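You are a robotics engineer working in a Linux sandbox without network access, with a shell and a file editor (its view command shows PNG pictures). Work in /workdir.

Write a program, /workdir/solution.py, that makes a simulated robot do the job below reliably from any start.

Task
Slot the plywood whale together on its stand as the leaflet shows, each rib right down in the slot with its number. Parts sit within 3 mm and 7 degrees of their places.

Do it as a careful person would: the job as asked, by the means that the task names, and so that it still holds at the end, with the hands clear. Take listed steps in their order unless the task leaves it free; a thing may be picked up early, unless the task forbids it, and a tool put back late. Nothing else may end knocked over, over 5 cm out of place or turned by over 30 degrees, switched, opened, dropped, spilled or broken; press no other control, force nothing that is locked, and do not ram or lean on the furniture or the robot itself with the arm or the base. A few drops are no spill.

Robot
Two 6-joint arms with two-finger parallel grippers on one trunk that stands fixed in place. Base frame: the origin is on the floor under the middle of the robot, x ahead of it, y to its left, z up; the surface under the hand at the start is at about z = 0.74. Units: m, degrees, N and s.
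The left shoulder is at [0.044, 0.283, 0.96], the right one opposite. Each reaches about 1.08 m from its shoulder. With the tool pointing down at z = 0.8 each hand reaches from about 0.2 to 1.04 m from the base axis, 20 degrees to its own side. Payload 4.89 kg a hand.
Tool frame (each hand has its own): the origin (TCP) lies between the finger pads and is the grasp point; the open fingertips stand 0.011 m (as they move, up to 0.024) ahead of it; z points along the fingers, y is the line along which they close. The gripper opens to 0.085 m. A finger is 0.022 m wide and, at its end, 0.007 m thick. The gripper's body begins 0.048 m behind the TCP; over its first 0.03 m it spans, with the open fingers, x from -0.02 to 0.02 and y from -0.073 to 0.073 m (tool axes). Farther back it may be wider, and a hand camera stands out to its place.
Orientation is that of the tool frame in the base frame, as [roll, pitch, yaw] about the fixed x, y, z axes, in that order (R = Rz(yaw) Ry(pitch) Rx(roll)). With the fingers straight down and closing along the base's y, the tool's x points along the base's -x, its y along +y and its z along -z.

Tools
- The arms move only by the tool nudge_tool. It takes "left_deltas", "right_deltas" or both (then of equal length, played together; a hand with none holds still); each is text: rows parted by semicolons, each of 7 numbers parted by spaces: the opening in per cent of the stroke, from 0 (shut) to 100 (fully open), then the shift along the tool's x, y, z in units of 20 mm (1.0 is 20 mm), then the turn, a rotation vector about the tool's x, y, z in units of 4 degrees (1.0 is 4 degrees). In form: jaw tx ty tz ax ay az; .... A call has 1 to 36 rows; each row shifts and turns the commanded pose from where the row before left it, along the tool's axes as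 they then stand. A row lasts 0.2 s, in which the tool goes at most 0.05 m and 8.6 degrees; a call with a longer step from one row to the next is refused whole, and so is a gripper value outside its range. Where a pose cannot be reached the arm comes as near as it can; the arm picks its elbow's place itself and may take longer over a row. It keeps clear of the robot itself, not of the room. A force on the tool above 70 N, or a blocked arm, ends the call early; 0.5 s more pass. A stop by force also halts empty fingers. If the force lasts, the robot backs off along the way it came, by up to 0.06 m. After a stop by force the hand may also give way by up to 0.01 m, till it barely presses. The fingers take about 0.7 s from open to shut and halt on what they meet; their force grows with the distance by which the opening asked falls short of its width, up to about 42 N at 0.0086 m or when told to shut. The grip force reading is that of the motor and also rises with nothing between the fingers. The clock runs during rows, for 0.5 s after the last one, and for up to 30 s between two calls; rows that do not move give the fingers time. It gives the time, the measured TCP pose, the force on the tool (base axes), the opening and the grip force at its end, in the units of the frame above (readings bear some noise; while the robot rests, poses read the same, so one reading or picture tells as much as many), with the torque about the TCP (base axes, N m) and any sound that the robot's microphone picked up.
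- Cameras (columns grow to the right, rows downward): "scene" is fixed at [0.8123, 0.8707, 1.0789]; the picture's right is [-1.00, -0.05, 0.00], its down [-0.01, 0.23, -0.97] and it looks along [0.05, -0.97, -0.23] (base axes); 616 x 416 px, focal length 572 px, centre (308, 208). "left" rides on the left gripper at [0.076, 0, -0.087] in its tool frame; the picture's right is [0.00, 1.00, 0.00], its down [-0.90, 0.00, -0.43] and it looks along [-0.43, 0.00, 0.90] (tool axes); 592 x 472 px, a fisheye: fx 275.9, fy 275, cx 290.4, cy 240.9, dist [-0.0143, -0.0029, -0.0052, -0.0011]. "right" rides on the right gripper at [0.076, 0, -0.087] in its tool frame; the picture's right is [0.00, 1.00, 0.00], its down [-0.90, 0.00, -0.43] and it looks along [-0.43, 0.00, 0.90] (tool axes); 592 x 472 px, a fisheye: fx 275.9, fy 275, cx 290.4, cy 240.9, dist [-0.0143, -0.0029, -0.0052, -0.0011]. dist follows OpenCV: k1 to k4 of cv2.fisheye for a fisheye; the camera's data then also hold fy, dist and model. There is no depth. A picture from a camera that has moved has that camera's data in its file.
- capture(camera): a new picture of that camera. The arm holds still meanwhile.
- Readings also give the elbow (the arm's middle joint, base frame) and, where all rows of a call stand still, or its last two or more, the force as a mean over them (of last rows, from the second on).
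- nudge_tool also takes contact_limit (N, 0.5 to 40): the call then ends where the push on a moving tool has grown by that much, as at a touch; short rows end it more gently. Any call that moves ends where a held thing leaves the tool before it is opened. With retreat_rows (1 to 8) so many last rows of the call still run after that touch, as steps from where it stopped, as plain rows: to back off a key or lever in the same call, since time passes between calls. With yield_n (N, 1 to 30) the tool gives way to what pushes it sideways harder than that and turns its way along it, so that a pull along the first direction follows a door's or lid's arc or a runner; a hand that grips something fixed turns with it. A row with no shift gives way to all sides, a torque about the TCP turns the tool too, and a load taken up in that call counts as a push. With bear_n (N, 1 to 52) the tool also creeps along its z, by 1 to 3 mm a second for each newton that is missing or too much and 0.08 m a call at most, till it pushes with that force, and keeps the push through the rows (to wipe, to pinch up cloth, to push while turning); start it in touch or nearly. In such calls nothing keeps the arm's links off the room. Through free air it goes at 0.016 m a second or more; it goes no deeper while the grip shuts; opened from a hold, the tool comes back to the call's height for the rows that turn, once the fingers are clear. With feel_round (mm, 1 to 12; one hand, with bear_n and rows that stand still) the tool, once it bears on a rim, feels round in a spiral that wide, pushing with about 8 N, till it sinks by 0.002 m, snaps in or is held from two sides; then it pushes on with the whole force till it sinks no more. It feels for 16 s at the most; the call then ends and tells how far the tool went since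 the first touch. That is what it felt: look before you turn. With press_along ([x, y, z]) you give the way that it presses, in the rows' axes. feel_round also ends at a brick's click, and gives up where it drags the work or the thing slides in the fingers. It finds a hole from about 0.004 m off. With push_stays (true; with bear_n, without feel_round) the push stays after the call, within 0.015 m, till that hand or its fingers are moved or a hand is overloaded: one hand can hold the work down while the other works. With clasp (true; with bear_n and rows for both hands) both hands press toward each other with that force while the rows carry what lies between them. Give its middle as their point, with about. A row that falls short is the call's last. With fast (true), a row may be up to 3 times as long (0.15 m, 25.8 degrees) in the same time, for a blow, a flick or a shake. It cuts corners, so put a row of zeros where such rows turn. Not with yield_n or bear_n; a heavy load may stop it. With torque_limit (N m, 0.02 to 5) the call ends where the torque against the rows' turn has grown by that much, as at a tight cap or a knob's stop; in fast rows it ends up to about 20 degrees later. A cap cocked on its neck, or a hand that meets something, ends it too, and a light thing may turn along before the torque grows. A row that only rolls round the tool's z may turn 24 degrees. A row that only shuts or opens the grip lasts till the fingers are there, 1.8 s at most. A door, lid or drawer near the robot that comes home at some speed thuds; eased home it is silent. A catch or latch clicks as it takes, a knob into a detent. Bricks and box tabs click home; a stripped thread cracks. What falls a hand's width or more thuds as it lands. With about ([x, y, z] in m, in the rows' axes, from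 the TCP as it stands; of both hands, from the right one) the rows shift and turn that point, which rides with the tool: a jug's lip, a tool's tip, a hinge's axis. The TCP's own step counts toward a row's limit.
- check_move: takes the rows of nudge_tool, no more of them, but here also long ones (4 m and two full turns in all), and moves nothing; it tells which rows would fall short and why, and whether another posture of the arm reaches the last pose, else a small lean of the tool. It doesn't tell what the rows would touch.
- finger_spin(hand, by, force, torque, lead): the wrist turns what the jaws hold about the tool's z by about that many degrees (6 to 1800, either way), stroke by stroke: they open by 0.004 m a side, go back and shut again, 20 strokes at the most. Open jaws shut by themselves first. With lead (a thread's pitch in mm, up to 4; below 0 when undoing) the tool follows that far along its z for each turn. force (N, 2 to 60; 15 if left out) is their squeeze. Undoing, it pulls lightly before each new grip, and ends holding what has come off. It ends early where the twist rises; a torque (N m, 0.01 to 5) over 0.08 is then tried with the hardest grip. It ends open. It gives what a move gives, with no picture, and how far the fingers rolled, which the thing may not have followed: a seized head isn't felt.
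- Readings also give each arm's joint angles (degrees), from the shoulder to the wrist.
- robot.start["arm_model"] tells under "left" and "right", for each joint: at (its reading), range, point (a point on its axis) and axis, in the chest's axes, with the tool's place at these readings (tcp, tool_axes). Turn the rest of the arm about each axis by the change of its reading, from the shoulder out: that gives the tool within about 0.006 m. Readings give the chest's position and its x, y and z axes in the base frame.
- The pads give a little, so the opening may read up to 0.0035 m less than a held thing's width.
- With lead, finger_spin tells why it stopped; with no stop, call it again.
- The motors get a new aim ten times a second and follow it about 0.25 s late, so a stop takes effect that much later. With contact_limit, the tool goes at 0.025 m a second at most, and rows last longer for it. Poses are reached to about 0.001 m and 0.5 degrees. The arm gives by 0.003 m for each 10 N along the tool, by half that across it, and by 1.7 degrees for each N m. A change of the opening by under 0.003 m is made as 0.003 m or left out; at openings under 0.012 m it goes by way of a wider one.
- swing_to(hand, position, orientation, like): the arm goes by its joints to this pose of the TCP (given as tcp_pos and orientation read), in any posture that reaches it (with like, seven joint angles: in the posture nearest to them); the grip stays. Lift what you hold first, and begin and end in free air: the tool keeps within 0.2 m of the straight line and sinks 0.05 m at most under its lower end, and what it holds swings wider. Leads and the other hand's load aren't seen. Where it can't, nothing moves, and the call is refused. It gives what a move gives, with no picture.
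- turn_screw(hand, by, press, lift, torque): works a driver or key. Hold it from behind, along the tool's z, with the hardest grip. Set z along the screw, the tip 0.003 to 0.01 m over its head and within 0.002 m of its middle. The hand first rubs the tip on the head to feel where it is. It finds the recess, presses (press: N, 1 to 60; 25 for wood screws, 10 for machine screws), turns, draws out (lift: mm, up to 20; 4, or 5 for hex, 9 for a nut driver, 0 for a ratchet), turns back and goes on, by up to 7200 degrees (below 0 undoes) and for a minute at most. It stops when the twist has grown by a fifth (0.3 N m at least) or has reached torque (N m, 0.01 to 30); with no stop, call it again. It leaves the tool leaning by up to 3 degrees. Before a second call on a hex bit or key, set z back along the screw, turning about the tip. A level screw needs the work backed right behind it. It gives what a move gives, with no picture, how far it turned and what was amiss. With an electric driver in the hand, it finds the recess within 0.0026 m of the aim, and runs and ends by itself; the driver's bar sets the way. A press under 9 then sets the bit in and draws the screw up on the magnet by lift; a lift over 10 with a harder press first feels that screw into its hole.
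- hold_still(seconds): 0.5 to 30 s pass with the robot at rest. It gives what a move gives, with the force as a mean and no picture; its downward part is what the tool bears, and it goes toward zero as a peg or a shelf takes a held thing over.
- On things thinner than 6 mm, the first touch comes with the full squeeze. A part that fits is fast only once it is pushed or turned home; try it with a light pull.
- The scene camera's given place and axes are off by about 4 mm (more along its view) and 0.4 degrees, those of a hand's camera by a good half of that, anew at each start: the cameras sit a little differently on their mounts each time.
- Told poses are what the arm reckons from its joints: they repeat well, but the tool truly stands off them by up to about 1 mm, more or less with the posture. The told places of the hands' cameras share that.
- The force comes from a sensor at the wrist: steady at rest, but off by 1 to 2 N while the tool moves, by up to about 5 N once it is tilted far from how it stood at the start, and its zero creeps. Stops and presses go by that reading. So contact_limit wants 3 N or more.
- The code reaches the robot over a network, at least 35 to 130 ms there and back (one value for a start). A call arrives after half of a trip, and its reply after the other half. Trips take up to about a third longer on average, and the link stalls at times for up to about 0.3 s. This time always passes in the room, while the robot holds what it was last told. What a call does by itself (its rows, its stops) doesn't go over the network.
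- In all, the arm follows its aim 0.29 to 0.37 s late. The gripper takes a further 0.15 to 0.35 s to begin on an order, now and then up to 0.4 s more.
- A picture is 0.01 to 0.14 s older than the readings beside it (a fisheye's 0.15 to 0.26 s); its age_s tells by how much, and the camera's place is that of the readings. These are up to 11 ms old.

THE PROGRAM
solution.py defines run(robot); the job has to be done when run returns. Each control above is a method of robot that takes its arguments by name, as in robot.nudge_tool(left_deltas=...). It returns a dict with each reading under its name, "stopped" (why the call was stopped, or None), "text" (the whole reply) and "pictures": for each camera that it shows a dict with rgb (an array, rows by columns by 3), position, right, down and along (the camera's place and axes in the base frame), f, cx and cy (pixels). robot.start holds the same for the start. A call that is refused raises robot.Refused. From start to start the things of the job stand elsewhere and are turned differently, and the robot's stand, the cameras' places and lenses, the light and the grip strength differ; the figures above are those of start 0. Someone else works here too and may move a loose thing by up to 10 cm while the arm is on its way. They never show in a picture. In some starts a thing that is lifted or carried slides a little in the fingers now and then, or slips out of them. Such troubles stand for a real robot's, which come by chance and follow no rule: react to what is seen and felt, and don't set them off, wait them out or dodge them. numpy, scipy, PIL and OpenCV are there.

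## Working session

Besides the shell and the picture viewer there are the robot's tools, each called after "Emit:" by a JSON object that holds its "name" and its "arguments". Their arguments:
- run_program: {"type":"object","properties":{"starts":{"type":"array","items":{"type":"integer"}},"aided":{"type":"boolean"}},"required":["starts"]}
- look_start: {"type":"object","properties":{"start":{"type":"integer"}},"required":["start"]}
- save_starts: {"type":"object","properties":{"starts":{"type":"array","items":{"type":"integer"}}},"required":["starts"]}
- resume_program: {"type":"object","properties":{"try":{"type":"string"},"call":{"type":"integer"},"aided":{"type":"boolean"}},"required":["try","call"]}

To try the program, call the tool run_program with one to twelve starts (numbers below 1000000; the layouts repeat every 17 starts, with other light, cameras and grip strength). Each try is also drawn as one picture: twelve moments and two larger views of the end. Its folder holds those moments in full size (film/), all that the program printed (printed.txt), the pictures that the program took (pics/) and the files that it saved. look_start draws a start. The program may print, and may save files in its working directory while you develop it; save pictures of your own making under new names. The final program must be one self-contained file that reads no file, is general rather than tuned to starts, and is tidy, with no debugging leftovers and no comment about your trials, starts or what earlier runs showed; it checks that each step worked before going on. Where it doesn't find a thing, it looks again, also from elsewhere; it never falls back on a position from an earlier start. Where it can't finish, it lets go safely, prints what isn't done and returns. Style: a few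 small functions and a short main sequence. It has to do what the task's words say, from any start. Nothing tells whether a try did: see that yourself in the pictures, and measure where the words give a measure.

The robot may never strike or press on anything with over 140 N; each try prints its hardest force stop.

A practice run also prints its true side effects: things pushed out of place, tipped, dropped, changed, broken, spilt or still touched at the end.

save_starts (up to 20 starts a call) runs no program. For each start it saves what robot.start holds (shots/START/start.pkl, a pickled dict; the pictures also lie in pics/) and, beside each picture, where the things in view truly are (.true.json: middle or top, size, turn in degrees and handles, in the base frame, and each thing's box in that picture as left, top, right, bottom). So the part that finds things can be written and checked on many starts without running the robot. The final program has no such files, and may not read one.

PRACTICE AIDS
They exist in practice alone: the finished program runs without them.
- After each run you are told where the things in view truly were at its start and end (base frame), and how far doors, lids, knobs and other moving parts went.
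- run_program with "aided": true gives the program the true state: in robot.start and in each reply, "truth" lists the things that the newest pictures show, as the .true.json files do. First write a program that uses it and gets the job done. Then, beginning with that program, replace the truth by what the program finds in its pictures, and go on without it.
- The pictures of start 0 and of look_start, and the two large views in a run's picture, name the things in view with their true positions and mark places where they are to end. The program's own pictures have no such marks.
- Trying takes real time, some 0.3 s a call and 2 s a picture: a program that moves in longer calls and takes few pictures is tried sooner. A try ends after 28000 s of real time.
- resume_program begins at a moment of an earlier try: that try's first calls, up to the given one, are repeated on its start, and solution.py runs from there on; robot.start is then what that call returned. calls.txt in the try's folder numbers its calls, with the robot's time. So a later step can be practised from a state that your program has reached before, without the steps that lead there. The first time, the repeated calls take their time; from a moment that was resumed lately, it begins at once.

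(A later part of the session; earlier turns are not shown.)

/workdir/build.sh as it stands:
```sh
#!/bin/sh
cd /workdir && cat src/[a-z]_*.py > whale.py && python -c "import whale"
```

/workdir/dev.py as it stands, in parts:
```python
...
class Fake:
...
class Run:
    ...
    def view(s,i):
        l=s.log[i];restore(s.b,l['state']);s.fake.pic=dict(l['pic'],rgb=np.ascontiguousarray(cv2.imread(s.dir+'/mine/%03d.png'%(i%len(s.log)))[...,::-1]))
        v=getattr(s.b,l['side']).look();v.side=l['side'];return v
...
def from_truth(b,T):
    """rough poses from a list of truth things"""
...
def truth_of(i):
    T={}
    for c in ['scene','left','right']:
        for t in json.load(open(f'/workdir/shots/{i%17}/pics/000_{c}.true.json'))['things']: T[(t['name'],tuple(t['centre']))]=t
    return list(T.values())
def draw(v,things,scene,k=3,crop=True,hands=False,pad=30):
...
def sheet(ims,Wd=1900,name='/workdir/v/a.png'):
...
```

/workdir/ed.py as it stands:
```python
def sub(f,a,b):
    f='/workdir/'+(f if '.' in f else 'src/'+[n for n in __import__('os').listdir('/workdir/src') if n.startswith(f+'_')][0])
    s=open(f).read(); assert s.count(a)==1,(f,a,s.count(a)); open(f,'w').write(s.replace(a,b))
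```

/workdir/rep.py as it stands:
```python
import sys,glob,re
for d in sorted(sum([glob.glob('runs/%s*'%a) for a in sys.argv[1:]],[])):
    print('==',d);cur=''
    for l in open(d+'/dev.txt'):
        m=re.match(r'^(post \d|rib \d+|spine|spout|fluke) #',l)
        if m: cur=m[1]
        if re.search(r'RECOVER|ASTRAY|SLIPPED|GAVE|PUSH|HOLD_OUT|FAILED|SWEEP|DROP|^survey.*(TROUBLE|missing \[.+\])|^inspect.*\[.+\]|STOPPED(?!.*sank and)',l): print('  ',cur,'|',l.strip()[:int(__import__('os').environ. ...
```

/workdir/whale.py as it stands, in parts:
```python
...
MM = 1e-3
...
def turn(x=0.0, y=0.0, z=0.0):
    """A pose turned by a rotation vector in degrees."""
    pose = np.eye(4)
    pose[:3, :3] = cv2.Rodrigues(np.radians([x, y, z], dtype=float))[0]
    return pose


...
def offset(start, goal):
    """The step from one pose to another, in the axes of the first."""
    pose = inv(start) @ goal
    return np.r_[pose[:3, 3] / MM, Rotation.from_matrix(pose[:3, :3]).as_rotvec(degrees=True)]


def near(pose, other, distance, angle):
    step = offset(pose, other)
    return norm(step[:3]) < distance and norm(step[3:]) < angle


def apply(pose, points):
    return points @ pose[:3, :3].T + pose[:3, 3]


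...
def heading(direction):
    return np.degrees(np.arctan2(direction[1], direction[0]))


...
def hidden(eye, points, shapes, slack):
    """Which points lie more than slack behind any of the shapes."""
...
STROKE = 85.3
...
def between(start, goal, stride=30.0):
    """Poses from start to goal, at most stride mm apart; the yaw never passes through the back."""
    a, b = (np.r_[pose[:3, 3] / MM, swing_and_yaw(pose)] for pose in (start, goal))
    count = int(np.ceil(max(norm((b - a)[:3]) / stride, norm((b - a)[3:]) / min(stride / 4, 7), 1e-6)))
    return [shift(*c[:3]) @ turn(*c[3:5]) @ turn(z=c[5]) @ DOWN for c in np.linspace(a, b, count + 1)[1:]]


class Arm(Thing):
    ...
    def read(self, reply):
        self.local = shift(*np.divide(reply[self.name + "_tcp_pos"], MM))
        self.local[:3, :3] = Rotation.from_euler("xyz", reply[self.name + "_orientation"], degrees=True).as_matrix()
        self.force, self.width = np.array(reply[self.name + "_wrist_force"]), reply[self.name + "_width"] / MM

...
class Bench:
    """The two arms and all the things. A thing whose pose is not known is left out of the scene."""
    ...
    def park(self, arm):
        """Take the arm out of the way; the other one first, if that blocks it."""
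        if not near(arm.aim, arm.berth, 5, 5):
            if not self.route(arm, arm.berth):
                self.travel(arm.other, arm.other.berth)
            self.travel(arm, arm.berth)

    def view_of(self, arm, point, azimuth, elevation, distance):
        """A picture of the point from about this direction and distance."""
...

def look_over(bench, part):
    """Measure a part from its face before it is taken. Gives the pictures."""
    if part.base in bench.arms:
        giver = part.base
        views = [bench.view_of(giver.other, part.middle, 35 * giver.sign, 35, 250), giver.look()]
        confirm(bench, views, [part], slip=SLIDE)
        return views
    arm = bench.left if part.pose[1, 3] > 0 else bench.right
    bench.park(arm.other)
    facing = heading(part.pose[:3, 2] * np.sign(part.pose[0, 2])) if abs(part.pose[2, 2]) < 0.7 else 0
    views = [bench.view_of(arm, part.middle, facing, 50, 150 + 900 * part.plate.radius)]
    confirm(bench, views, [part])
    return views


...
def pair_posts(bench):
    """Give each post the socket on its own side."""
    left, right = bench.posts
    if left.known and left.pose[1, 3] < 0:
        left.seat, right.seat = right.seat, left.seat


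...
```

Emit:
{"name": "run_program", "arguments": {"starts": [158,159,160,161,162,163], "aided": true}}

```text
start 158: the program ran to its end; ended at 2223 s after 874 calls; force stops 0; side effects: none; picture: runs/059_start158/film.png
truly, at the start (base frame, m): whale stand middle [0.832, 0.028, 0.752], turned -90.0 degrees; forked post middle [0.695, 0.374, 0.788], turned -4.0 degrees; forked post middle [0.641, -0.294, 0.788], turned -4.0 degrees; whale spine middle [0.953, 0.056, 0.798], turned -87.0 degrees; whale rib middle [0.842, 0.339, 0.793], turned -4.0 degrees; whale rib middle [0.784, -0.393, 0.791], turned -4.0 degrees; whale rib middle [0.717, -0.29, 0.788], turned -4.0 degrees; whale rib middle [0.76, 0.245, 0.785], turned -4.0 degrees; whale rib middle [0.792, -0.286, 0.782], turned -4.0 degrees; whale rib middle [0.834, 0.231, 0.778], turned -4.0 degrees; whale rib middle [0.709, -0.395, 0.775], turned -4.0 degrees; whale rib middle [0.768, 0.35, 0.771], turned -4.0 degrees; whale rib middle [0.635, -0.384, 0.768], turned -4.0 degrees; whale rib middle [0.689, 0.301, 0.764], turned -4.0 degrees; water spout middle [0.684, 0.234, 0.779], turned -4.0 degrees; tail fluke middle [0.887, -0.349, 0.757], turned 4.0 degrees
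truly, at the end (base frame, m): whale stand middle [0.832, 0.028, 0.752], turned -90.0 degrees; forked post middle [0.832, 0.118, 0.792], turned -90.0 degrees; forked post middle [0.832, -0.064, 0.792], turned -90.0 degrees; whale spine middle [0.832, 0.011, 0.849], turned -90.0 degrees; whale rib middle [0.832, 0.131, 0.839], turned -90.0 degrees; whale rib middle [0.832, 0.105, 0.838], turned 90.0 degrees; whale rib middle [0.832, 0.079, 0.835], turned 90.0 degrees; whale rib middle [0.832, 0.053, 0.832], turned 90.0 degrees; whale rib middle [0.832, 0.027, 0.829], turned -90.0 degrees; whale rib middle [0.832, 0.001, 0.828], turned 90.0 degrees; whale rib middle [0.832, -0.025, 0.828], turned -90.0 degrees; whale rib middle [0.832, -0.051, 0.831], turned 90.0 degrees; whale rib middle [0.833, -0.077, 0.835], turned 90.0 degrees; whale rib middle [0.832, -0.103, 0.842], turned -89.0 degrees; water spout middle [0.832, 0.159, 0.886], turned -90.0 degrees; tail fluke middle [0.833, -0.167, 0.893], turned -90.0 degrees
post 1: the right arm did not get there: fell short
post 2: the left arm did not get there: fell short
rib 1: the left arm did not get there: fell short
rib 2: the right arm did not get there: fell short
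rib 3: the right arm did not get there: fell short
rib 4: the left arm did not get there: fell short
rib 5: the right arm did not get there: fell short
rib 6: let fall
rib 6: the left arm did not get there: fell short
rib 7: the right arm did not get there: fell short
rib 8: the left arm did not get there: fell short
rib 9: let fall
rib 9: the fingers did not get hold of it
rib 9: the rib 9 is not where it was
rib 9: the fingers did not get hold of it
rib 9: the rib 9 is not where it was
rib 9: the right arm did not get there: fell short
rib 9: the right arm did not get there: fell short
rib 10: let fall
spout: the left arm did not get there: fell short
fluke: the right arm did not get there: fell short
The whale is slotted together.

start 159: the program ran to its end; ended at 1881 s after 771 calls; force stops 0; side effects: none; picture: runs/059_start159/film.png
truly, at the start (base frame, m): whale stand middle [0.778, -0.079, 0.752], turned -78.0 degrees; forked post middle [0.672, 0.261, 0.788], turned 1.0 degrees; forked post middle [0.7, -0.33, 0.788], turned -27.0 degrees; whale spine middle [0.95, -0.025, 0.798], turned -84.0 degrees; whale rib middle [0.822, 0.239, 0.793], turned 1.0 degrees; whale rib middle [0.794, -0.476, 0.791], turned -27.0 degrees; whale rib middle [0.771, -0.355, 0.788], turned -27.0 degrees; whale rib middle [0.748, 0.138, 0.785], turned 1.0 degrees; whale rib middle [0.842, -0.38, 0.782], turned -27.0 degrees; whale rib middle [0.823, 0.131, 0.778], turned 1.0 degrees; whale rib middle [0.724, -0.448, 0.775], turned -27.0 degrees; whale rib middle [0.747, 0.244, 0.771], turned 1.0 degrees; whale rib middle [0.659, -0.41, 0.768], turned -27.0 degrees; whale rib middle [0.672, 0.188, 0.764], turned 1.0 degrees; water spout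 middle [0.673, 0.121, 0.779], turned 1.0 degrees; tail fluke middle [0.928, -0.36, 0.757], turned -2.0 degrees
truly, at the end (base frame, m): whale stand middle [0.779, -0.079, 0.752], turned -78.0 degrees; forked post middle [0.76, 0.01, 0.792], turned -78.0 degrees; forked post middle [0.798, -0.168, 0.792], turned -78.0 degrees; whale spine middle [0.782, -0.095, 0.849], turned -78.0 degrees; whale rib middle [0.757, 0.022, 0.839], turned -78.0 degrees; whale rib middle [0.762, -0.003, 0.838], turned 101.0 degrees; whale rib middle [0.768, -0.029, 0.835], turned -78.0 degrees; whale rib middle [0.774, -0.054, 0.832], turned 102.0 degrees; whale rib middle [0.779, -0.08, 0.829], turned -78.0 degrees; whale rib middle [0.784, -0.105, 0.828], turned 102.0 degrees; whale rib middle [0.79, -0.13, 0.828], turned -78.0 degrees; whale rib middle [0.795, -0.156, 0.831], turned 102.0 degrees; whale rib middle [0.801, -0.181, 0.835], turned -77.0 degrees; whale rib middle [0.806, -0.206, 0.842], turned -78.0 degrees; water spout middle [0.751, 0.05, 0.886], turned -78.0 degrees; tail fluke middle [0.819, -0.269, 0.893], turned -78.0 degrees
post 1: let fall
rib 2: the right arm did not get there: fell short
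rib 3: the right arm did not get there: fell short
rib 4: the left arm did not get there: fell short
rib 5: the right arm did not get there: fell short
rib 6: the left arm did not get there: fell short
rib 7: the right arm did not get there: fell short
rib 8: let fall
rib 9: let fall
rib 9: the right arm did not get there: fell short
rib 10: the right arm did not get there: fell short
The whale is slotted together.

start 160: the program ran to its end; ended at 2548 s after 981 calls; force stops 0; side effects: none; picture: runs/059_start160/film.png
truly, at the start (base frame, m): whale stand middle [0.743, -0.018, 0.752], turned -70.0 degrees; forked post middle [0.724, 0.348, 0.788], turned 5.0 degrees; forked post middle [0.69, -0.255, 0.788], turned -13.0 degrees; whale spine middle [0.944, 0.077, 0.798], turned -93.0 degrees; whale rib middle [0.876, 0.338, 0.793], turned 5.0 degrees; whale rib middle [0.817, -0.375, 0.791], turned -13.0 degrees; whale rib middle [0.765, -0.263, 0.788], turned -13.0 degrees; whale rib middle [0.81, 0.232, 0.785], turned 5.0 degrees; whale rib middle [0.841, -0.27, 0.782], turned -13.0 degrees; whale rib middle [0.886, 0.23, 0.778], turned 5.0 degrees; whale rib middle [0.742, -0.365, 0.775], turned -13.0 degrees; whale rib middle [0.801, 0.336, 0.771], turned 5.0 degrees; whale rib middle [0.67, -0.343, 0.768], turned -13.0 degrees; whale rib middle [0.731, 0.275, 0.764], turned 5.0 degrees; water spout middle [0.737, 0.208, 0.779], turned 5.0 degrees; tail fluke middle [0.957, -0.358, 0.757], turned -24.0 degrees
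truly, at the end (base frame, m): whale stand middle [0.743, -0.018, 0.752], turned -70.0 degrees; forked post middle [0.712, 0.068, 0.792], turned 110.0 degrees; forked post middle [0.774, -0.103, 0.792], turned -70.0 degrees; whale spine middle [0.748, -0.033, 0.849], turned -70.0 degrees; whale rib middle [0.708, 0.08, 0.839], turned -70.0 degrees; whale rib middle [0.716, 0.055, 0.838], turned 110.0 degrees; whale rib middle [0.725, 0.031, 0.835], turned -69.0 degrees; whale rib middle [0.734, 0.007, 0.832], turned 110.0 degrees; whale rib middle [0.742, -0.018, 0.829], turned -70.0 degrees; whale rib middle [0.751, -0.043, 0.828], turned -71.0 degrees; whale rib middle [0.76, -0.067, 0.828], turned 110.0 degrees; whale rib middle [0.769, -0.091, 0.831], turned 109.0 degrees; whale rib middle [0.778, -0.116, 0.835], turned -70.0 degrees; whale rib middle [0.787, -0.14, 0.842], turned 110.0 degrees; water spout middle [0.698, 0.106, 0.886], turned -70.0 degrees; tail fluke middle [0.808, -0.2, 0.893], turned -70.0 degrees
post 2: let fall
post 2: the left arm did not get there: fell short
rib 1: the left arm did not get there: fell short
rib 2: the right arm did not get there: fell short
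rib 3: the right arm did not get there: fell short
rib 4: the left arm did not get there: fell short
rib 5: the right arm did not get there: fell short
rib 6: the left arm did not get there: fell short
rib 7: let fall
rib 7: the right arm did not get there: fell short
rib 8: the left arm did not get there: fell short
rib 9: the right arm did not get there: fell short
rib 10: the left arm did not get there: fell short
spout: let fall
spout: it has slipped out of the fingers
spout: the spout is not where it was
spout: the spout is not where it was
spout: the spout is not where it was
spout: the spout is not where it was
The whale is slotted together.

start 161: the program ran to its end; ended at 2188 s after 877 calls; force stops 0; side effects: none; picture: runs/059_start161/film.png
truly, at the start (base frame, m): whale stand middle [0.844, 0.052, 0.752], turned -97.0 degrees; forked post middle [0.691, 0.381, 0.788], turned 13.0 degrees; forked post middle [0.729, -0.195, 0.788], turned -16.0 degrees; whale spine middle [0.977, 0.091, 0.798], turned -96.0 degrees; whale rib middle [0.842, 0.392, 0.793], turned 13.0 degrees; whale rib middle [0.848, -0.322, 0.791], turned -16.0 degrees; whale rib middle [0.803, -0.207, 0.788], turned -16.0 degrees; whale rib middle [0.791, 0.278, 0.785], turned 13.0 degrees; whale rib middle [0.878, -0.218, 0.782], turned -16.0 degrees; whale rib middle [0.866, 0.287, 0.778], turned 13.0 degrees; whale rib middle [0.774, -0.307, 0.775], turned -16.0 degrees; whale rib middle [0.768, 0.38, 0.771], turned 13.0 degrees; whale rib middle [0.703, -0.282, 0.768], turned -16.0 degrees; whale rib middle [0.707, 0.31, 0.764], turned 13.0 degrees; water spout middle [0.722, 0.245, 0.779], turned 13.0 degrees; tail fluke middle [1.018,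 -0.213, 0.757], turned -6.0 degrees
truly, at the end (base frame, m): whale stand middle [0.845, 0.052, 0.752], turned -97.0 degrees; forked post middle [0.856, 0.143, 0.792], turned -97.0 degrees; forked post middle [0.834, -0.038, 0.792], turned -97.0 degrees; whale spine middle [0.843, 0.036, 0.849], turned -97.0 degrees; whale rib middle [0.857, 0.155, 0.839], turned -97.0 degrees; whale rib middle [0.854, 0.13, 0.838], turned 83.0 degrees; whale rib middle [0.851, 0.104, 0.835], turned -99.0 degrees; whale rib middle [0.848, 0.078, 0.832], turned 83.0 degrees; whale rib middle [0.845, 0.052, 0.829], turned 83.0 degrees; whale rib middle [0.842, 0.026, 0.828], turned 84.0 degrees; whale rib middle [0.839, 0.0, 0.828], turned -98.0 degrees; whale rib middle [0.836, -0.025, 0.831], turned 83.0 degrees; whale rib middle [0.833, -0.051, 0.835], turned -97.0 degrees; whale rib middle [0.83, -0.077, 0.842], turned 82.0 degrees; water spout middle [0.86, 0.183, 0.886], turned -97.0 degrees; tail fluke middle [0.822, -0.14, 0.893], turned -97.0 degrees
post 1: the left arm did not get there: fell short
rib 1: the left arm did not get there: fell short
rib 2: the right arm did not get there: fell short
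rib 3: the right arm did not get there: fell short
rib 5: let fall
rib 5: it has slipped out of the fingers
rib 6: the left arm did not get there: fell short
rib 7: the right arm did not get there: fell short
rib 8: let fall
rib 8: the left arm did not get there: fell short
rib 8: the left arm did not get there: fell short
rib 9: the right arm did not get there: fell short
rib 10: let fall
rib 10: the left arm did not get there: fell short
spout: the left arm did not get there: fell short
The whale is slotted together.

start 162: the program ran to its end; ended at 2240 s after 908 calls; force stops 0; side effects: none; picture: runs/059_start162/film.png
truly, at the start (base frame, m): whale stand middle [0.758, 0.006, 0.752], turned -71.0 degrees; forked post middle [0.694, 0.377, 0.788], turned -8.0 degrees; forked post middle [0.72, -0.237, 0.788], turned -4.0 degrees; whale spine middle [0.966, 0.01, 0.798], turned -87.0 degrees; whale rib middle [0.839, 0.333, 0.793], turned -8.0 degrees; whale rib middle [0.863, -0.336, 0.791], turned -4.0 degrees; whale rib middle [0.795, -0.233, 0.788], turned -4.0 degrees; whale rib middle [0.751, 0.244, 0.785], turned -8.0 degrees; whale rib middle [0.871, -0.228, 0.782], turned -4.0 degrees; whale rib middle [0.824, 0.226, 0.778], turned -8.0 degrees; whale rib middle [0.788, -0.337, 0.775], turned -4.0 degrees; whale rib middle [0.766, 0.348, 0.771], turned -8.0 degrees; whale rib middle [0.714, -0.327, 0.768], turned -4.0 degrees; whale rib middle [0.684, 0.305, 0.764], turned -8.0 degrees; water spout middle [0.674, 0.239, 0.779], turned -8.0 degrees; tail fluke middle [0.984, -0.318, 0.757], turned 1.0 degrees
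truly, at the end (base frame, m): whale stand middle [0.758, 0.006, 0.752], turned -71.0 degrees; forked post middle [0.729, 0.092, 0.792], turned -71.0 degrees; forked post middle [0.788, -0.08, 0.792], turned 109.0 degrees; whale spine middle [0.764, -0.009, 0.849], turned -71.0 degrees; whale rib middle [0.725, 0.104, 0.839], turned -71.0 degrees; whale rib middle [0.733, 0.08, 0.838], turned 109.0 degrees; whale rib middle [0.742, 0.055, 0.835], turned -71.0 degrees; whale rib middle [0.75, 0.031, 0.832], turned 109.0 degrees; whale rib middle [0.759, 0.006, 0.829], turned -71.0 degrees; whale rib middle [0.767, -0.018, 0.828], turned -72.0 degrees; whale rib middle [0.776, -0.043, 0.828], turned -71.0 degrees; whale rib middle [0.784, -0.068, 0.831], turned 109.0 degrees; whale rib middle [0.793, -0.092, 0.835], turned -71.0 degrees; whale rib middle [0.801, -0.117, 0.842], turned -72.0 degrees; water spout middle [0.716, 0.131, 0.886], turned -71.0 degrees; tail fluke middle [0.822, -0.177, 0.893], turned -71.0 degrees
post 1: let fall
post 2: the left arm did not get there: fell short
rib 1: the left arm did not get there: fell short
rib 2: the right arm did not get there: fell short
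rib 3: the right arm did not get there: fell short
rib 4: the left arm did not get there: fell short
rib 5: the right arm did not get there: fell short
rib 7: let fall
rib 7: the right arm did not get there: fell short
rib 8: the left arm did not get there: fell short
rib 9: the right arm did not get there: fell short
rib 10: it has slipped out of the fingers
rib 10: the rib 10 is not where it was
rib 10: the left arm did not get there: fell short
The whale is slotted together.

start 163: the program ran to its end; ended at 2090 s after 819 calls; force stops 0; side effects: none; picture: runs/059_start163/film.png
truly, at the start (base frame, m): whale stand middle [0.798, -0.043, 0.752], turned -76.0 degrees; forked post middle [0.672, 0.287, 0.788], turned 0.0 degrees; forked post middle [0.688, -0.357, 0.788], turned -23.0 degrees; whale spine middle [0.965, 0.023, 0.798], turned -79.0 degrees; whale rib middle [0.822, 0.264, 0.793], turned 0.0 degrees; whale rib middle [0.792, -0.496, 0.791], turned -23.0 degrees; whale rib middle [0.761, -0.377, 0.788], turned -23.0 degrees; whale rib middle [0.748, 0.164, 0.785], turned 0.0 degrees; whale rib middle [0.834, -0.397, 0.782], turned -23.0 degrees; whale rib middle [0.823, 0.156, 0.778], turned 0.0 degrees; whale rib middle [0.72, -0.473, 0.775], turned -23.0 degrees; whale rib middle [0.747, 0.269, 0.771], turned 0.0 degrees; whale rib middle [0.653, -0.44, 0.768], turned -23.0 degrees; whale rib middle [0.673, 0.214, 0.764], turned 0.0 degrees; water spout middle [0.673, 0.147, 0.779], turned 0.0 degrees; tail fluke middle [0.963, -0.292, 0.757], turned 13.0 degrees
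truly, at the end (base frame, m): whale stand middle [0.798, -0.043, 0.752], turned -76.0 degrees; forked post middle [0.776, 0.045, 0.792], turned -76.0 degrees; forked post middle [0.82, -0.131, 0.792], turned -76.0 degrees; whale spine middle [0.802, -0.059, 0.849], turned -76.0 degrees; whale rib middle [0.773, 0.058, 0.839], turned -76.0 degrees; whale rib middle [0.779, 0.032, 0.838], turned 104.0 degrees; whale rib middle [0.786, 0.007, 0.835], turned 104.0 degrees; whale rib middle [0.792, -0.018, 0.832], turned 102.0 degrees; whale rib middle [0.798, -0.043, 0.829], turned -76.0 degrees; whale rib middle [0.804, -0.068, 0.828], turned 104.0 degrees; whale rib middle [0.81, -0.094, 0.828], turned -77.0 degrees; whale rib middle [0.817, -0.119, 0.831], turned 104.0 degrees; whale rib middle [0.823, -0.144, 0.835], turned -77.0 degrees; whale rib middle [0.829, -0.169, 0.842], turned -76.0 degrees; water spout middle [0.766, 0.085, 0.886], turned 104.0 degrees; tail fluke middle [0.844, -0.231, 0.893], turned -76.0 degrees
post 1: the left arm did not get there: fell short
post 2: let fall
post 2: the right arm did not get there: fell short
rib 2: the right arm did not get there: fell short
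rib 3: the right arm did not get there: fell short
rib 4: the left arm did not get there: fell short
rib 5: the right arm did not get there: fell short
rib 6: the left arm did not get there: fell short
rib 7: the right arm did not get there: fell short
rib 8: let fall
rib 9: the right arm did not get there: fell short
rib 10: the right arm did not get there: fell short
spout: let fall
spout: the left arm did not get there: fell short
spout: the right arm did not get there: fell short
spout: it has slid in the fingers
fluke: the right arm did not get there: fell short
The whale is slotted together.
```

```bash
cd /workdir; W=150 python rep.py 059 | grep -v "ASTRAY.*False" | head -120
```

```text
== runs/059_start158
   post 1 | RECOVER #44 the right arm did not get there: fell short
   post 2 | RECOVER #76 the left arm did not get there: fell short
   rib 1 | RECOVER #137 the left arm did not get there: fell short
   rib 2 | RECOVER #167 the right arm did not get there: fell short
   rib 3 | RECOVER #200 the right arm did not get there: fell short
   rib 3 | PUSH_HOME #237 True
   rib 4 | RECOVER #246 the left arm did not get there: fell short
   rib 5 | RECOVER #281 the right arm did not get there: fell short
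   rib 6 | DROP rib 6 row 7 of 37 [833. 244. 856.]
   rib 6 | RECOVER #321 let fall
   rib 6 | ASTRAY rib 6 [0.9  0.39 0.78] 6 True [904.  398.4 770.8] yaw 72.35 zrow [-86.8  -3.2   0. ] match 0.89 vs truth [-0. -1.  1.]
   rib 6 | RECOVER #382 the left arm did not get there: fell short
   rib 7 | RECOVER #413 the right arm did not get there: fell short
   rib 8 | RECOVER #447 the left arm did not get there: fell short
   rib 9 | DROP rib 9 row 14 of 39 [ 743. -224.  818.]
   rib 9 | RECOVER #487 let fall
   rib 9 | ASTRAY rib 9 [ 0.78 -0.17  0.74] 6 True [ 785.2 -166.2  743.7] yaw 110.67 zrow [-1.  -0.4 89. ] match 0.87 vs truth [ 0. -0.  1.]
   rib 9 | GRASP FAILED #548 want 44.0 got 21.6 off 0.5 -0.2 0.6 0.1 -0.1 0.2 F -0.6 1.3 2.0
   rib 9 | RECOVER #548 the fingers did not get hold of it
   rib 9 | RECOVER #550 the rib 9 is not where it was
   rib 9 | # 583 nudge_tool STOPPED stopped in row 1 (right hand): the held thing left the tool; the commanded pose is now the measured one
   rib 9 | GRASP FAILED #585 want 46.6 got 0.0 off -0.3 -0.0 1.0 -0.1 0.2 0.3 F 0.7 0.4 0.7
   rib 9 | RECOVER #585 the fingers did not get hold of it
   rib 9 | RECOVER #587 the rib 9 is not where it was
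   rib 9 | HOLD_OUT #621 False [ 806.9 -153.5  768. ] yaw 105.30 zrow [-0.1  0.5 89.5] [ 11. -27.  21.]
   rib 9 | RECOVER #622 the right arm did not get there: fell short
   rib 9 | HOLD_OUT #623 False [ 738.6 -328.5  806.7] yaw -139.20 zrow [-0. -0. 90.] [ 21.  22. 137.]
   rib 9 | HOLD_OUT #638 TROUBLE the right arm did not get there: fell short [ 700.5 -119.6  928.1] yaw -47.20 zrow [-17.1  42.3  42.7] [ 41. -24. 126.]
   rib 9 | RECOVER #638 the right arm did not get there: fell short
   rib 9 | HOLD_OUT #640 True [ 699.1 -119.9  930.1] yaw -29.70 zrow [-0.2 60.1 29.9] [ 52. -30. 150.]
   rib 9 | SLIPPED 0.2 -1.3 0.2 1.1 -0.3 2.2
   rib 10 | DROP rib 10 row 2 of 42 [689. 300. 787.]
   rib 10 | RECOVER #693 let fall
   rib 10 | ASTRAY rib 10 [0.62 0.3  0.74] 6 True [624.6 295.6 743. ] yaw -86.43 zrow [-0.1  0.7 89.3] match 0.89 vs truth [ 1. -0. -0.]
   rib 10 | HOLD_OUT #754 True [699.8 119.9 929.4] yaw -149.80 zrow [-0. 60. 30.] [ -52.  -30. -150.]
   spout | RECOVER #797 the left arm did not get there: fell short
   fluke | RECOVER #833 the right arm did not get there: fell short
   fluke | SWEEP #855  |14.4 14.5 14.4 14.3 14.3 12.2 3.5 |0.2
== runs/059_start159
   post 1 | DROP post 1 row 13 of 35 [786. 160. 892.]
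   post 1 | RECOVER #47 let fall
   post 1 | ASTRAY post 1 [0.81 0.16 0.81] 6 True [801.5 160.  774.9] yaw -87.49 zrow [ 0.  89.9 -0.1] match 0.75 vs truth [ 0.  0. -1.]
   rib 2 | RECOVER #223 the right arm did not get there: fell short
   rib 3 | RECOVER #255 the right arm did not get there: fell short
   rib 4 | RECOVER #292 the left arm did not get there: fell short
   rib 5 | RECOVER #326 the right arm did not get there: fell short
   rib 6 | RECOVER #363 the left arm did not get there: fell short
   rib 7 | RECOVER #402 the right arm did not get there: fell short
   rib 8 | DROP rib 8 row 12 of 41 [833. 186. 861.]
   rib 8 | RECOVER #439 let fall
   rib 8 | ASTRAY rib 8 [0.89 0.18 0.74] 6 True [886.5 189.6 741.9] yaw -170.35 zrow [-1.9 -0.1 88.1] match 0.85 vs truth [ 1. -0. -1.]
   rib 8 | HOLD_OUT #499 True [698.2 119.8 929.9] yaw -150.00 zrow [-0.1 60.3 29.7] [-52. -30.  30.]
   rib 9 | DROP rib 9 row 7 of 31 [ 713. -410.  809.]
   rib 9 | RECOVER #550 let fall
   rib 9 | ASTRAY rib 9 [ 0.71 -0.4   0.76] 6 True [ 708.  -395.1  762.9] yaw 67.65 zrow [ 1.  -0.6 88.8] match 0.89 vs truth [-0. -0. -0.]
   rib 9 | HOLD_OUT #612 TROUBLE the right arm did not get there: fell short [ 700.3 -118.7  929.3] yaw -13.50 zrow [16.6 42.  43.3] [ 41. -23.  -7.]
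   rib 9 | RECOVER #612 the right arm did not get there: fell short
   rib 9 | HOLD_OUT #614 True [ 699.8 -119.6  930.1] yaw -30.30 zrow [-0.1 59.7 30.3] [ 52. -30. -30.]
   rib 10 | RECOVER #661 the right arm did not get there: fell short
   fluke | SWEEP #752  |14.4 14.1 14.2 14.3 14.2 14.3 10.9 0.2 |0.0
== runs/059_start160
   post 2 | DROP post 2 row 2 of 31 [725. 347. 811.]
   post 2 | RECOVER #83 let fall
   post 2 | ASTRAY post 2 [0.71 0.35 0.76] 6 True [716.9 346.5 767.6] yaw -84.89 zrow [  0.1 -21.1 -68.9] match 0.82 vs truth [ 0.  0. -0.]
   post 2 | HOLD_OUT #143 TROUBLE the left arm did not get there: fell short [781.1 137.5 910.4] yaw 20.10 zrow [ 18.8  47.4 -36.5] [-44. -30. 101.]
   post 2 | RECOVER #143 the left arm did not get there: fell short
   post 2 | HOLD_OUT #145 True [692.9 131.3 906.1] yaw 30.35 zrow [ -0.2  59.9 -30.1] [-52. -30. 120.]
   rib 1 | RECOVER #212 the left arm did not get there: fell short
   rib 2 | RECOVER #241 the right arm did not get there: fell short
   rib 2 | PUSH_HOME #277 True
   rib 3 | RECOVER #289 the right arm did not get there: fell short
   rib 4 | RECOVER #324 the left arm did not get there: fell short
   rib 5 | RECOVER #363 the right arm did not get there: fell short
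   rib 6 | RECOVER #399 the left arm did not get there: fell short
   rib 7 | DROP rib 7 row 9 of 32 [ 811. -344.  826.]
   rib 7 | RECOVER #442 let fall
   rib 7 | ASTRAY rib 7 [ 0.84 -0.37  0.76] 6 True [ 849.6 -368.   757.4] yaw -104.23 zrow [  0.6 -29.8  60.2] match 0.92 vs truth [-0.  0.  0.]
   rib 7 | HOLD_OUT #503 TROUBLE the right arm did not get there: fell short [ 701.5 -119.   927.5] yaw -43.24 zrow [-14.3  37.5  48.9] [ 52. -14. 105.]
   rib 7 | RECOVER #503 the right arm did not get there: fell short
   rib 7 | HOLD_OUT #505 True [ 699.3 -120.5  929.4] yaw -30.25 zrow [ 0.1 59.6 30.4] [ 65. -19. 128.]
   rib 8 | RECOVER #552 the left arm did not get there: fell short
   rib 9 | RECOVER #590 the right arm did not get there: fell short
   rib 10 | RECOVER #624 the left arm did not get there: fell short
   spout | DROP spout row 7 of 26 [737. 181. 871.]
   spout | RECOVER #660 let fall
   spout | ASTRAY spout [0.78 0.14 0.74] 6 True [751.2 149.  742.4] yaw -105.34 zrow [ 0.2  0.3 89.6] match 0.89 vs truth [ 1. -0. -0.]
   spout | HOLD_OUT #722 False [751.9 149.4 767.1] yaw -105.20 zrow [-0.2  0.  89.8] [-40.  20.  63.]
   spout | # 723 nudge_tool STOPPED stopped in row 1 (left hand): the held thing left the tool; the commanded pose is now the measured one
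   spout | RECOVER #723 it has slipped out of the fingers
   spout | ASTRAY spout [0.78 0.12 0.74] 6 True [748.4 134.9 742.5] yaw -120.14 zrow [-0.   0.2 89.8] match 0.90 vs truth [-0. -0. -0.]
   spout | RECOVER #778 the spout is not where it was
   spout | RECOVER #806 the spout is not where it was
   spout | RECOVER #834 the spout is not where it was
   spout | RECOVER #862 the spout is not where it was
   spout | HOLD_OUT #897 True [694.  131.7 914.7] yaw -151.08 zrow [-0.2 60.  30. ] [-70.   3.  23.]
   fluke | SWEEP #961  |14.0 13.9 14.0 14.0 13.8 13.8 10.5 0.3 |-0.2
== runs/059_start161
   post 1 | RECOVER #47 the left arm did not get there: fell short
   rib 1 | RECOVER #135 the left arm did not get there: fell short
   rib 2 | RECOVER #169 the right arm did not get there: fell short
   rib 2 | SLIPPED -0.2 -3.6 -0.0 -0.8 -0.7 1.9
   rib 3 | RECOVER #203 the right arm did not get there: fell short
   rib 5 | DROP rib 5 row 14 of 33 [ 854. -102.  952.]
   rib 5 | RECOVER #289 let fall
   rib 5 | ASTRAY rib 5 [ 0.97 -0.11  0.75] 5 True [ 991.  -119.9  743.4] yaw -156.68 zrow [ -1.1  -0.6 -88.7] match 0.80 vs truth [-1.  0.  0.]
   rib 5 | # 346 nudge_tool STOPPED stopped in row 21 (right hand): the held thing left the tool; the commanded pose is now the measured one
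   rib 5 | HOLD_OUT #346 TROUBLE it has slipped out of the fingers [ 765.2 -232.3  930.5] yaw -157.10 zrow [ -0.8  -0.3 -89.1] [ 12. -28.  23.]
   rib 5 | RECOVER #346 it has slipped out of the fingers
   rib 5 | ASTRAY rib 5 [ 0.74 -0.27  0.76] 6 True [ 746.8 -248.   763.5] yaw -84.30 zrow [ 0.5  1.7 88.2] match 0.75 vs truth [-0.  0.  1.]
   rib 5 | HOLD_OUT #406 True [ 698.7 -120.7  930.3] yaw -29.95 zrow [ 0.2 60.  30. ] [ 58. -13. -15.]
   rib 6 | RECOVER #454 the left arm did not get there: fell short
   rib 7 | RECOVER #488 the right arm did not get there: fell short
   rib 8 | DROP rib 8 row 8 of 37 [768. 340. 845.]
   rib 8 | RECOVER #525 let fall
   rib 8 | ASTRAY rib 8 [0.76 0.36 0.76] 6 True [740.  355.8 763.8] yaw 88.30 zrow [-0.3 -0.7 89.3] match 0.83 vs truth [ 0. -0.  1.]
   rib 8 | HOLD_OUT #586 TROUBLE the left arm did not get there: fell short [715.2 188.1 923.3] yaw -98.04 zrow [57.5 17.1 26.8] [ -55.  -31. -110.]
   rib 8 | RECOVER #586 the left arm did not get there: fell short
   rib 8 | HOLD_OUT #588 True [698.9 119.7 929.8] yaw -150.00 zrow [-0.  89.8  0.2] [-78. -45. 180.]
   rib 8 | RECOVER #601 the left arm did not get there: fell short
```

```bash
cd /workdir; cat > e5.py <<'EOF'
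from ed import sub
sub('c','''        rows = []
        for goal in goals:
            if rows and near(self.aim, goal, 0.01, 0.01):
                continue
            rows += [np.zeros(6)] * (2 if rows else 0)
            for pose in between(self.aim, goal, stride):
                rows.append(offset(self.aim, pose) / [20, 20, 20, 4, 4, 4])
                self.aim = pose
        rows += [np.zeros(6)] * rest
        for first in range(0, len(rows), 36):
            text = "; ".join(" ".join(f"{value:.5f}" for value in (100 * self.jaw / STROKE, *row))
                             for row in rows[first:first + 36])
            reply = self.robot.nudge_tool(**{self.name + "_deltas": text}, **options)
            self.read(reply)
''','''        path = [self.aim]
        for goal in goals:
            if len(path) == 1:
                path += between(path[-1], goal, stride)
            elif not near(path[-1], goal, 0.01, 0.01):
                path += [path[-1]] * 2 + between(path[-1], goal, stride)
        path += [path[-1]] * rest
        for first in range(0, len(path) - 1, MOST_ROWS):
            poses = path[first:first + MOST_ROWS + 1]
            rows = [(100 * self.jaw / STROKE, *offset(a, b) / ROW_UNITS) for a, b in zip(poses, poses[1:])]
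            text = "; ".join(" ".join(f"{value:.5f}" for value in row) for row in rows)
            reply = self.robot.nudge_tool(**{self.name + "_deltas": text}, **options)
            self.read(reply)
            self.aim = poses[-1]
''')
sub('c','STROKE = 85.3\n','STROKE, MOST_ROWS, ROW_UNITS = 85.3, 36, (20, 20, 20, 4, 4, 4)\n')
EOF
python e5.py; ./build.sh; W=150 python rep.py 059 | grep -v "ASTRAY.*False\|RECOVER.*fell short" | sed -n '/start161/,$p' | tail -n +14; grep -n "#7[2-9][0-9]\|#8[0-9][0-9]" runs/059_start160/dev.txt | cut -c1-170 | head -40; sed -n '/^rib 9/,/^rib 10/p' runs/059_start158/dev.txt | grep -v "find\|False$" | cut -c1-170 | head -24
```

```text
   rib 8 | HOLD_OUT #586 TROUBLE the left arm did not get there: fell short [715.2 188.1 923.3] yaw -98.04 zrow [57.5 17.1 26.8] [ -55.  -31. -110.]
   rib 8 | HOLD_OUT #588 True [698.9 119.7 929.8] yaw -150.00 zrow [-0.  89.8  0.2] [-78. -45. 180.]
   rib 9 | PUSH_HOME #673 True
   rib 10 | DROP rib 10 row 9 of 20 [737. 171. 879.]
   rib 10 | RECOVER #685 let fall
   rib 10 | ASTRAY rib 10 [0.68 0.21 0.74] 6 True [680.3 200.2 743.5] yaw 164.63 zrow [ -1.9   0.2 -88.1] match 0.88 vs truth [0. 0. 1.]
   rib 10 | HOLD_OUT #744 TROUBLE the left arm did not get there: fell short [780.3 118.2 929.2] yaw 42.10 zrow [-14.6  47.8 -38.5] [ -45.  -26. -131.]
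   rib 10 | HOLD_OUT #746 True [699.4 119.7 929.8] yaw 30.00 zrow [  0.  60. -30.] [ -52.  -30. -150.]
   rib 10 | SLIPPED 0.6 -0.5 0.0 -0.0 0.2 -4.9
   fluke | SWEEP #855  |14.5 14.4 14.5 14.6 12.9 12.0 6.0 |0.4
   fluke | SLIPPED 0.3 -0.4 5.9 0.4 -0.5 -0.7
== runs/059_start162
   post 1 | DROP post 1 row 8 of 25 [ 732. -177.  837.]
   post 1 | RECOVER #49 let fall
   post 1 | ASTRAY post 1 [ 0.73 -0.13  0.74] 6 True [ 732.  -132.8  743.3] yaw 62.30 zrow [ 0.3  0.1 89.7] match 0.86 vs truth [1. 0. 0.]
   post 1 | HOLD_OUT #108 True [ 693.1 -131.4  906.5] yaw -29.90 zrow [ 0.  59.8 30.2] [  52.  -30. -120.]
   rib 3 | PUSH_HOME #315 True
   rib 7 | DROP rib 7 row 2 of 33 [ 789. -338.  799.]
   rib 7 | RECOVER #436 let fall
   rib 7 | ASTRAY rib 7 [ 0.76 -0.35  0.76] 6 True [ 762.6 -337.9  763.4] yaw -94.14 zrow [ -0.1  -0.4 -89.6] match 0.84 vs truth [-0.  0.  0.]
   rib 7 | HOLD_OUT #496 TROUBLE the right arm did not get there: fell short [ 703.9 -121.1  928. ] yaw 2.43 zrow [ 23.8 -13.  -62.5] [ 16. -23.  41.]
   rib 7 | HOLD_OUT #498 True [ 699.6 -120.1  929.8] yaw 125.34 zrow [  0.1  59.6 -30.4] [ 35. -49. 161.]
   rib 9 | PUSH_HOME #610 True
   rib 10 | # 620 nudge_tool STOPPED stopped in row 7 (left hand): the held thing left the tool; the commanded pose is now the measured one
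   rib 10 | RECOVER #620 it has slipped out of the fingers
   rib 10 | ASTRAY rib 10 [0.67 0.27 0.79] 6 True [680.1 269.1 764.8] yaw 80.91 zrow [-30.7 -59.3  -1.4] match 0.89 vs truth [ 0.  0. -0.]
   rib 10 | HOLD_OUT #690 False [680.5 270.4 768.7] yaw 82.08 zrow [-30.8 -59.2  -0.1] [-50.   7.  82.]
   rib 10 | RECOVER #699 the rib 10 is not where it was
   rib 10 | ASTRAY rib 10 [0.78 0.29 0.76] 6 True [780.9 294.6 762.4] yaw 114.03 zrow [-1.4 -0.3 88.6] match 0.93 vs truth [-0.  1. -1.]
   rib 10 | ASTRAY spout [0.68 0.2  0.76] 6 True [677.2 227.8 760.3] yaw -98.00 zrow [-76.9  13.1   0. ] match 0.87 vs truth [ 1. -1. -0.]
   rib 10 | HOLD_OUT #768 TROUBLE the left arm did not get there: fell short [770.6 160.1 931.9] yaw -150.60 zrow [-0.1 60.2 29.8] [-52. -30.  29.]
   rib 10 | HOLD_OUT #770 True [700.  119.6 929.6] yaw -149.70 zrow [-0.2 59.8 30.2] [-52. -30.  30.]
   spout | HOLD_OUT #812 True [694.7 128.2 912.3] yaw -149.63 zrow [ 0.  59.7 30.3] [-26.   9. -41.]
   fluke | SWEEP #889  |13.9 14.0 14.2 13.9 13.9 12.0 9.9 0.0 |-0.2
== runs/059_start163
   post 2 | DROP post 2 row 7 of 27 [ 705. -339.  837.]
   post 2 | RECOVER #79 let fall
   post 2 | ASTRAY post 2 [ 0.65 -0.31  0.75] 6 True [ 692.2 -331.2  768.4] yaw 70.15 zrow [ -1.  -21.4  68.6] match 0.87 vs truth [ 0. -1.  0.]
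   post 2 | HOLD_OUT #139 TROUBLE the right arm did not get there: fell short [ 784.3 -143.9  913.2] yaw -9.80 zrow [28.3 31.8 44.9] [ 33. -30. -90.]
   post 2 | HOLD_OUT #141 True [ 692.9 -131.9  906.3] yaw -30.21 zrow [-0.1 59.9 30.1] [  52.  -30. -120.]
   rib 8 | DROP rib 8 row 12 of 40 [834. 211. 884.]
   rib 8 | RECOVER #468 let fall
   rib 8 | ASTRAY rib 8 [0.89 0.22 0.74] 6 True [896.8 220.2 743.5] yaw -61.81 zrow [  1.   -0.2 -88.9] match 0.90 vs truth [-0. -1.  1.]
   rib 8 | HOLD_OUT #528 True [698.8 120.6 930.4] yaw 29.80 zrow [  0.4  60.  -30. ] [-52. -30.  30.]
   spout | DROP spout row 2 of 27 [673. 148. 803.]
   spout | RECOVER #648 let fall
   spout | ASTRAY spout [0.63 0.15 0.75] 6 True [655.4 144.2 764.7] yaw -90.75 zrow [ -0.5 -24.1 -65.9] match 0.83 vs truth [ 0. -1.  0.]
   spout | HOLD_OUT #710 TROUBLE the left arm did not get there: fell short [691.2 107.5 929.7] yaw 151.69 zrow [-42.9  -4.5 -46.8] [-26. -34. -55.]
   spout | HOLD_OUT #712 True [694.3 128.1 912.8] yaw 30.15 zrow [ -0.  60. -30.] [ -52.  -30. -174.]
   spout | RECOVER #730 it has slid in the fingers
   spout | HOLD_OUT #733 True [ 698.8 -120.   909.9] yaw -29.66 zrow [-0.3 89.7 -0.1] [  3.   4. -30.]
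   fluke | SWEEP #800  |14.4 14.2 14.1 14.2 14.2 13.9 12.0 4.4 |0.1
236:  GRASP ok #721 want 56.5 got 56.8 off -0.8 -0.5 -0.0 0.0 0.3 -0.2 F -2.1 1.0 3.7
237:  picked #722 left F -2.4 0.6 3.1 w 56.8
238:  HOLD_OUT #722 False [751.9 149.4 767.1] yaw -105.20 zrow [-0.2  0.  89.8] [-40.  20.  63.]
240:  PUT_DOWN #723 TROUBLE it has slipped out of the fingers
241:  RECOVER #723 it has slipped out of the fingers
243:survey #775  ['0.1 -1.8 -1.4 -0.1 0.2 -0.1', '0.5 -1.2 -7.6 -0.3 0.3 0.1'] missing []
244:  confirm #778 [222] spout 0.31 moved 0.0 0.0 0.0 -0.0 -0.0 -0.0 TROUBLE the spout is not where it was 
245:  picked #778 TROUBLE the spout is not where it was
246:  RECOVER #778 the spout is not where it was
247:survey #804  ['-0.0 -1.7 -1.7 -0.1 0.2 -0.1', '0.1 -1.2 -7.7 -0.3 0.3 0.1'] missing []
248:  confirm #806 [235] spout 0.35 moved 0.0 0.0 0.0 0.0 -0.0 0.0 TROUBLE the spout is not where it was 
249:  picked #806 TROUBLE the spout is not where it was
250:  RECOVER #806 the spout is not where it was
251:survey #832  ['0.2 -1.4 -1.5 -0.1 0.2 -0.1', '0.3 -1.3 -7.5 -0.3 0.3 0.2'] missing []
252:  confirm #834 [248] spout 0.38 moved 0.0 0.0 0.0 0.0 0.0 -0.0 TROUBLE the spout is not where it was 
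253:  picked #834 TROUBLE the spout is not where it was
254:  RECOVER #834 the spout is not where it was
255:survey #860  ['0.2 -1.6 -1.5 -0.1 0.1 -0.1', '0.3 -1.0 -7.6 -0.3 0.3 0.1'] missing []
256:  confirm #862 [261] spout 0.38 moved 0.0 0.0 0.0 0.0 -0.0 -0.0 TROUBLE the spout is not where it was 
257:  picked #862 TROUBLE the spout is not where it was
258:  RECOVER #862 the spout is not where it was
259:survey #888  ['0.1 -1.5 -1.4 -0.1 0.2 -0.1', '0.2 -1.2 -7.5 -0.3 0.3 0.1'] missing []
260:  confirm #890 [274] spout 0.54 moved 0.0 -0.0 0.0 0.1 0.1 -0.1  
262:  confirm #892 [274, 275] spout 0.54/0.86 moved 0.0 0.3 1.2 0.0 1.7 0.0  
263:  GRASP ok #895 want 56.6 got 56.8 off 0.0 0.1 -0.1 -0.1 -0.2 0.1 F -1.8 1.0 3.1
264:  picked #896 left F -2.2 0.8 2.4 w 56.8
266:  HOLD_OUT #897 True [694.  131.7 914.7] yaw -151.08 zrow [-0.2 60.  30. ] [-70.   3.  23.]
rib 9 #475 t=1127 01:09:05
  confirm #478 [128] rib 9 0.98 moved 0.0 0.1 -0.1 -0.1 -0.0 -0.0  
  grip  right swing [ 0. -0. 86.] at [-16.  19.  -0.] lean 0 spare 349 width 6 closing 90
  confirm #480 [128, 129] rib 9 0.97/0.99 moved -0.0 0.1 0.3 -0.1 -0.1 0.1  
  picked #484 right F 0.9 0.4 0.1 w 6.0
  DROP rib 9 row 14 of 39 [ 743. -224.  818.]
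  placed #487 TROUBLE let fall stand [832.9  27.6 751.9] yaw -89.84 zro
  RECOVER #487 let fall
  ASTRAY rib 9 [ 0.78 -0.17  0.74] 6 True [ 785.2 -166.2  743.7] yaw 110.67 zrow [-1.  -0.4 89. ] match 0.87 vs truth [ 0. -0.  1.]
survey #538  ['0.8 0.3 0.2 0.2 0.3 -0.1', '1.7 -0.3 5.2 0.3 0.2 0.1'] missing []
  confirm #540 [152] rib 9 0.79 moved -1.6 -0.3 2.4 0.2 1.1 -0.4  
  grip PROVISIONAL right swing [ 41.  16. -70.] at [-7.  0. 20.] lean 0 spare 129 width 44 closing -90
  confirm #542 [152, 153] rib 9 0.83/0.93 moved 1.0 -0.2 -1.0 1.1 -0.7 0.2  
  GRASP FAILED #548 want 44.0 got 21.6 off 0.5 -0.2 0.6 0.1 -0.1 0.2 F -0.6 1.3 2.0
  picked #548 TROUBLE the fingers did not get hold of it
  RECOVER #548 the fingers did not get hold of it
  confirm #550 [154] rib 9 0.24 moved 0.0 0.0 0.0 -0.0 -0.0 0.0 TROUBLE the rib 9 is not where it was 
  picked #550 TROUBLE the rib 9 is not where it was
  RECOVER #550 the rib 9 is not where it was
survey #576  ['0.5 0.4 0.1 0.2 0.3 -0.1', '1.7 -0.7 5.2 0.2 0.2 0.0'] missing []
  confirm #578 [167] rib 9 0.86 moved -2.3 -0.3 2.5 1.0 1.0 0.0  
  grip PROVISIONAL right swing [-17. -24. -33.] at [ 4.  1. 21.] lean 0 spare 210 width 47 closing -54
  confirm #580 [167, 168] rib 9 0.86/0.93 moved 1.4 0.7 -1.6 -0.1 -1.1 0.2  
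   # 583 nudge_tool STOPPED stopped in row 1 (right hand): the held thing left the tool; the commanded pose is now the measured one
```

```bash
cd /workdir; cat > t32.py <<'EOF'
from dev import *
ims=[]
R=Run('059_start160')
for i in (222,274):
    v=R.view(i);ims.append(draw(v,[R.b.spout],R.b.scene,k=4,pad=110))
R=Run('059_start158')
for i in (153,168):
    v=R.view(i);ims.append(draw(v,[R.b.ribs[8]],R.b.scene,k=2,pad=150))
sheet(ims,1400)
EOF
python t32.py
```

```text
(no output)
```

View /workdir/v/a.png

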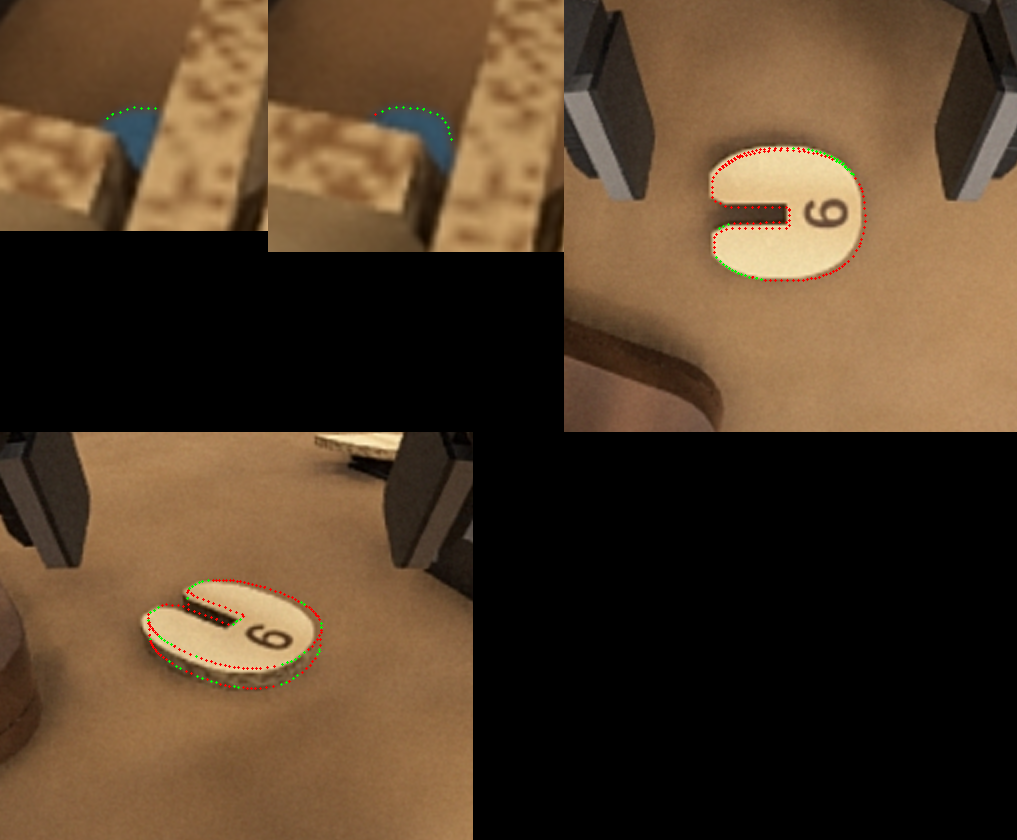

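```bash
cd /workdir; cat > e6.py <<'EOF'
from ed import sub
sub('g','''def look_over(bench, part):
    """Measure a part from its face before it is taken. Gives the pictures."""
''','''def open_side(bench, part, distance):
    """The azimuth and elevation from which to look at a part: at its face, unless much more shows from elsewhere."""
    facing = heading(part.pose[:3, 2] * np.sign(part.pose[0, 2])) if abs(part.pose[2, 2]) < 0.7 else 0
    rim, others = apply(part.pose, part.plate.points), [thing.shape for thing in bench.scene if thing is not part]

    def shown(side):
        eye = part.middle - (turn(z=side[0]) @ turn(y=side[1]))[:3, 0] * distance * MM
        return np.mean(~hidden(eye, rim, others, 5 * MM)) * (2 if side == (facing, 50) else 1)

    return max([(facing, 50), (facing, 80), (facing - 60, 60), (facing + 60, 60)], key=shown)


def look_over(bench, part):
    """Measure a part before it is taken. Gives the pictures."""
''')
sub('g','''    arm = bench.left if part.pose[1, 3] > 0 else bench.right
    bench.park(arm.other)
    facing = heading(part.pose[:3, 2] * np.sign(part.pose[0, 2])) if abs(part.pose[2, 2]) < 0.7 else 0
    views = [bench.view_of(arm, part.middle, facing, 50, 150 + 900 * part.plate.radius)]
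''','''    arm, distance = bench.left if part.pose[1, 3] > 0 else bench.right, 150 + 900 * part.plate.radius
    bench.park(arm.other)
    views = [bench.view_of(arm, part.middle, *open_side(bench, part, distance), distance)]
''')
EOF
python e6.py; ./build.sh; awk 'length>120' whale.py; cat > t33.py <<'EOF'
from dev import *
R=Run('059_start160');v=R.view(222);b=R.b;print(open_side(b,b.spout,190))
for i in range(17):
    b=Bench(Fake());from_truth(b,truth_of(i));pair_posts(b);o=[]
    for p in b.parts:
        s=open_side(b,p,150+900*p.plate.radius)
        if s[1]!=50: o.append((p.name,np.round(s)))
        p.base,p.local=p.seat,np.eye(4)
    print(i,o,end=' ')
EOF
python t33.py
```

```text
(-60, 60)
0 [] 1 [] 2 [] 3 [] 4 [] 5 [] 6 [] 7 [] 8 [] 9 [] 10 [] 11 [] 12 [] 13 [] 14 [] 15 [] 16 [] 
```

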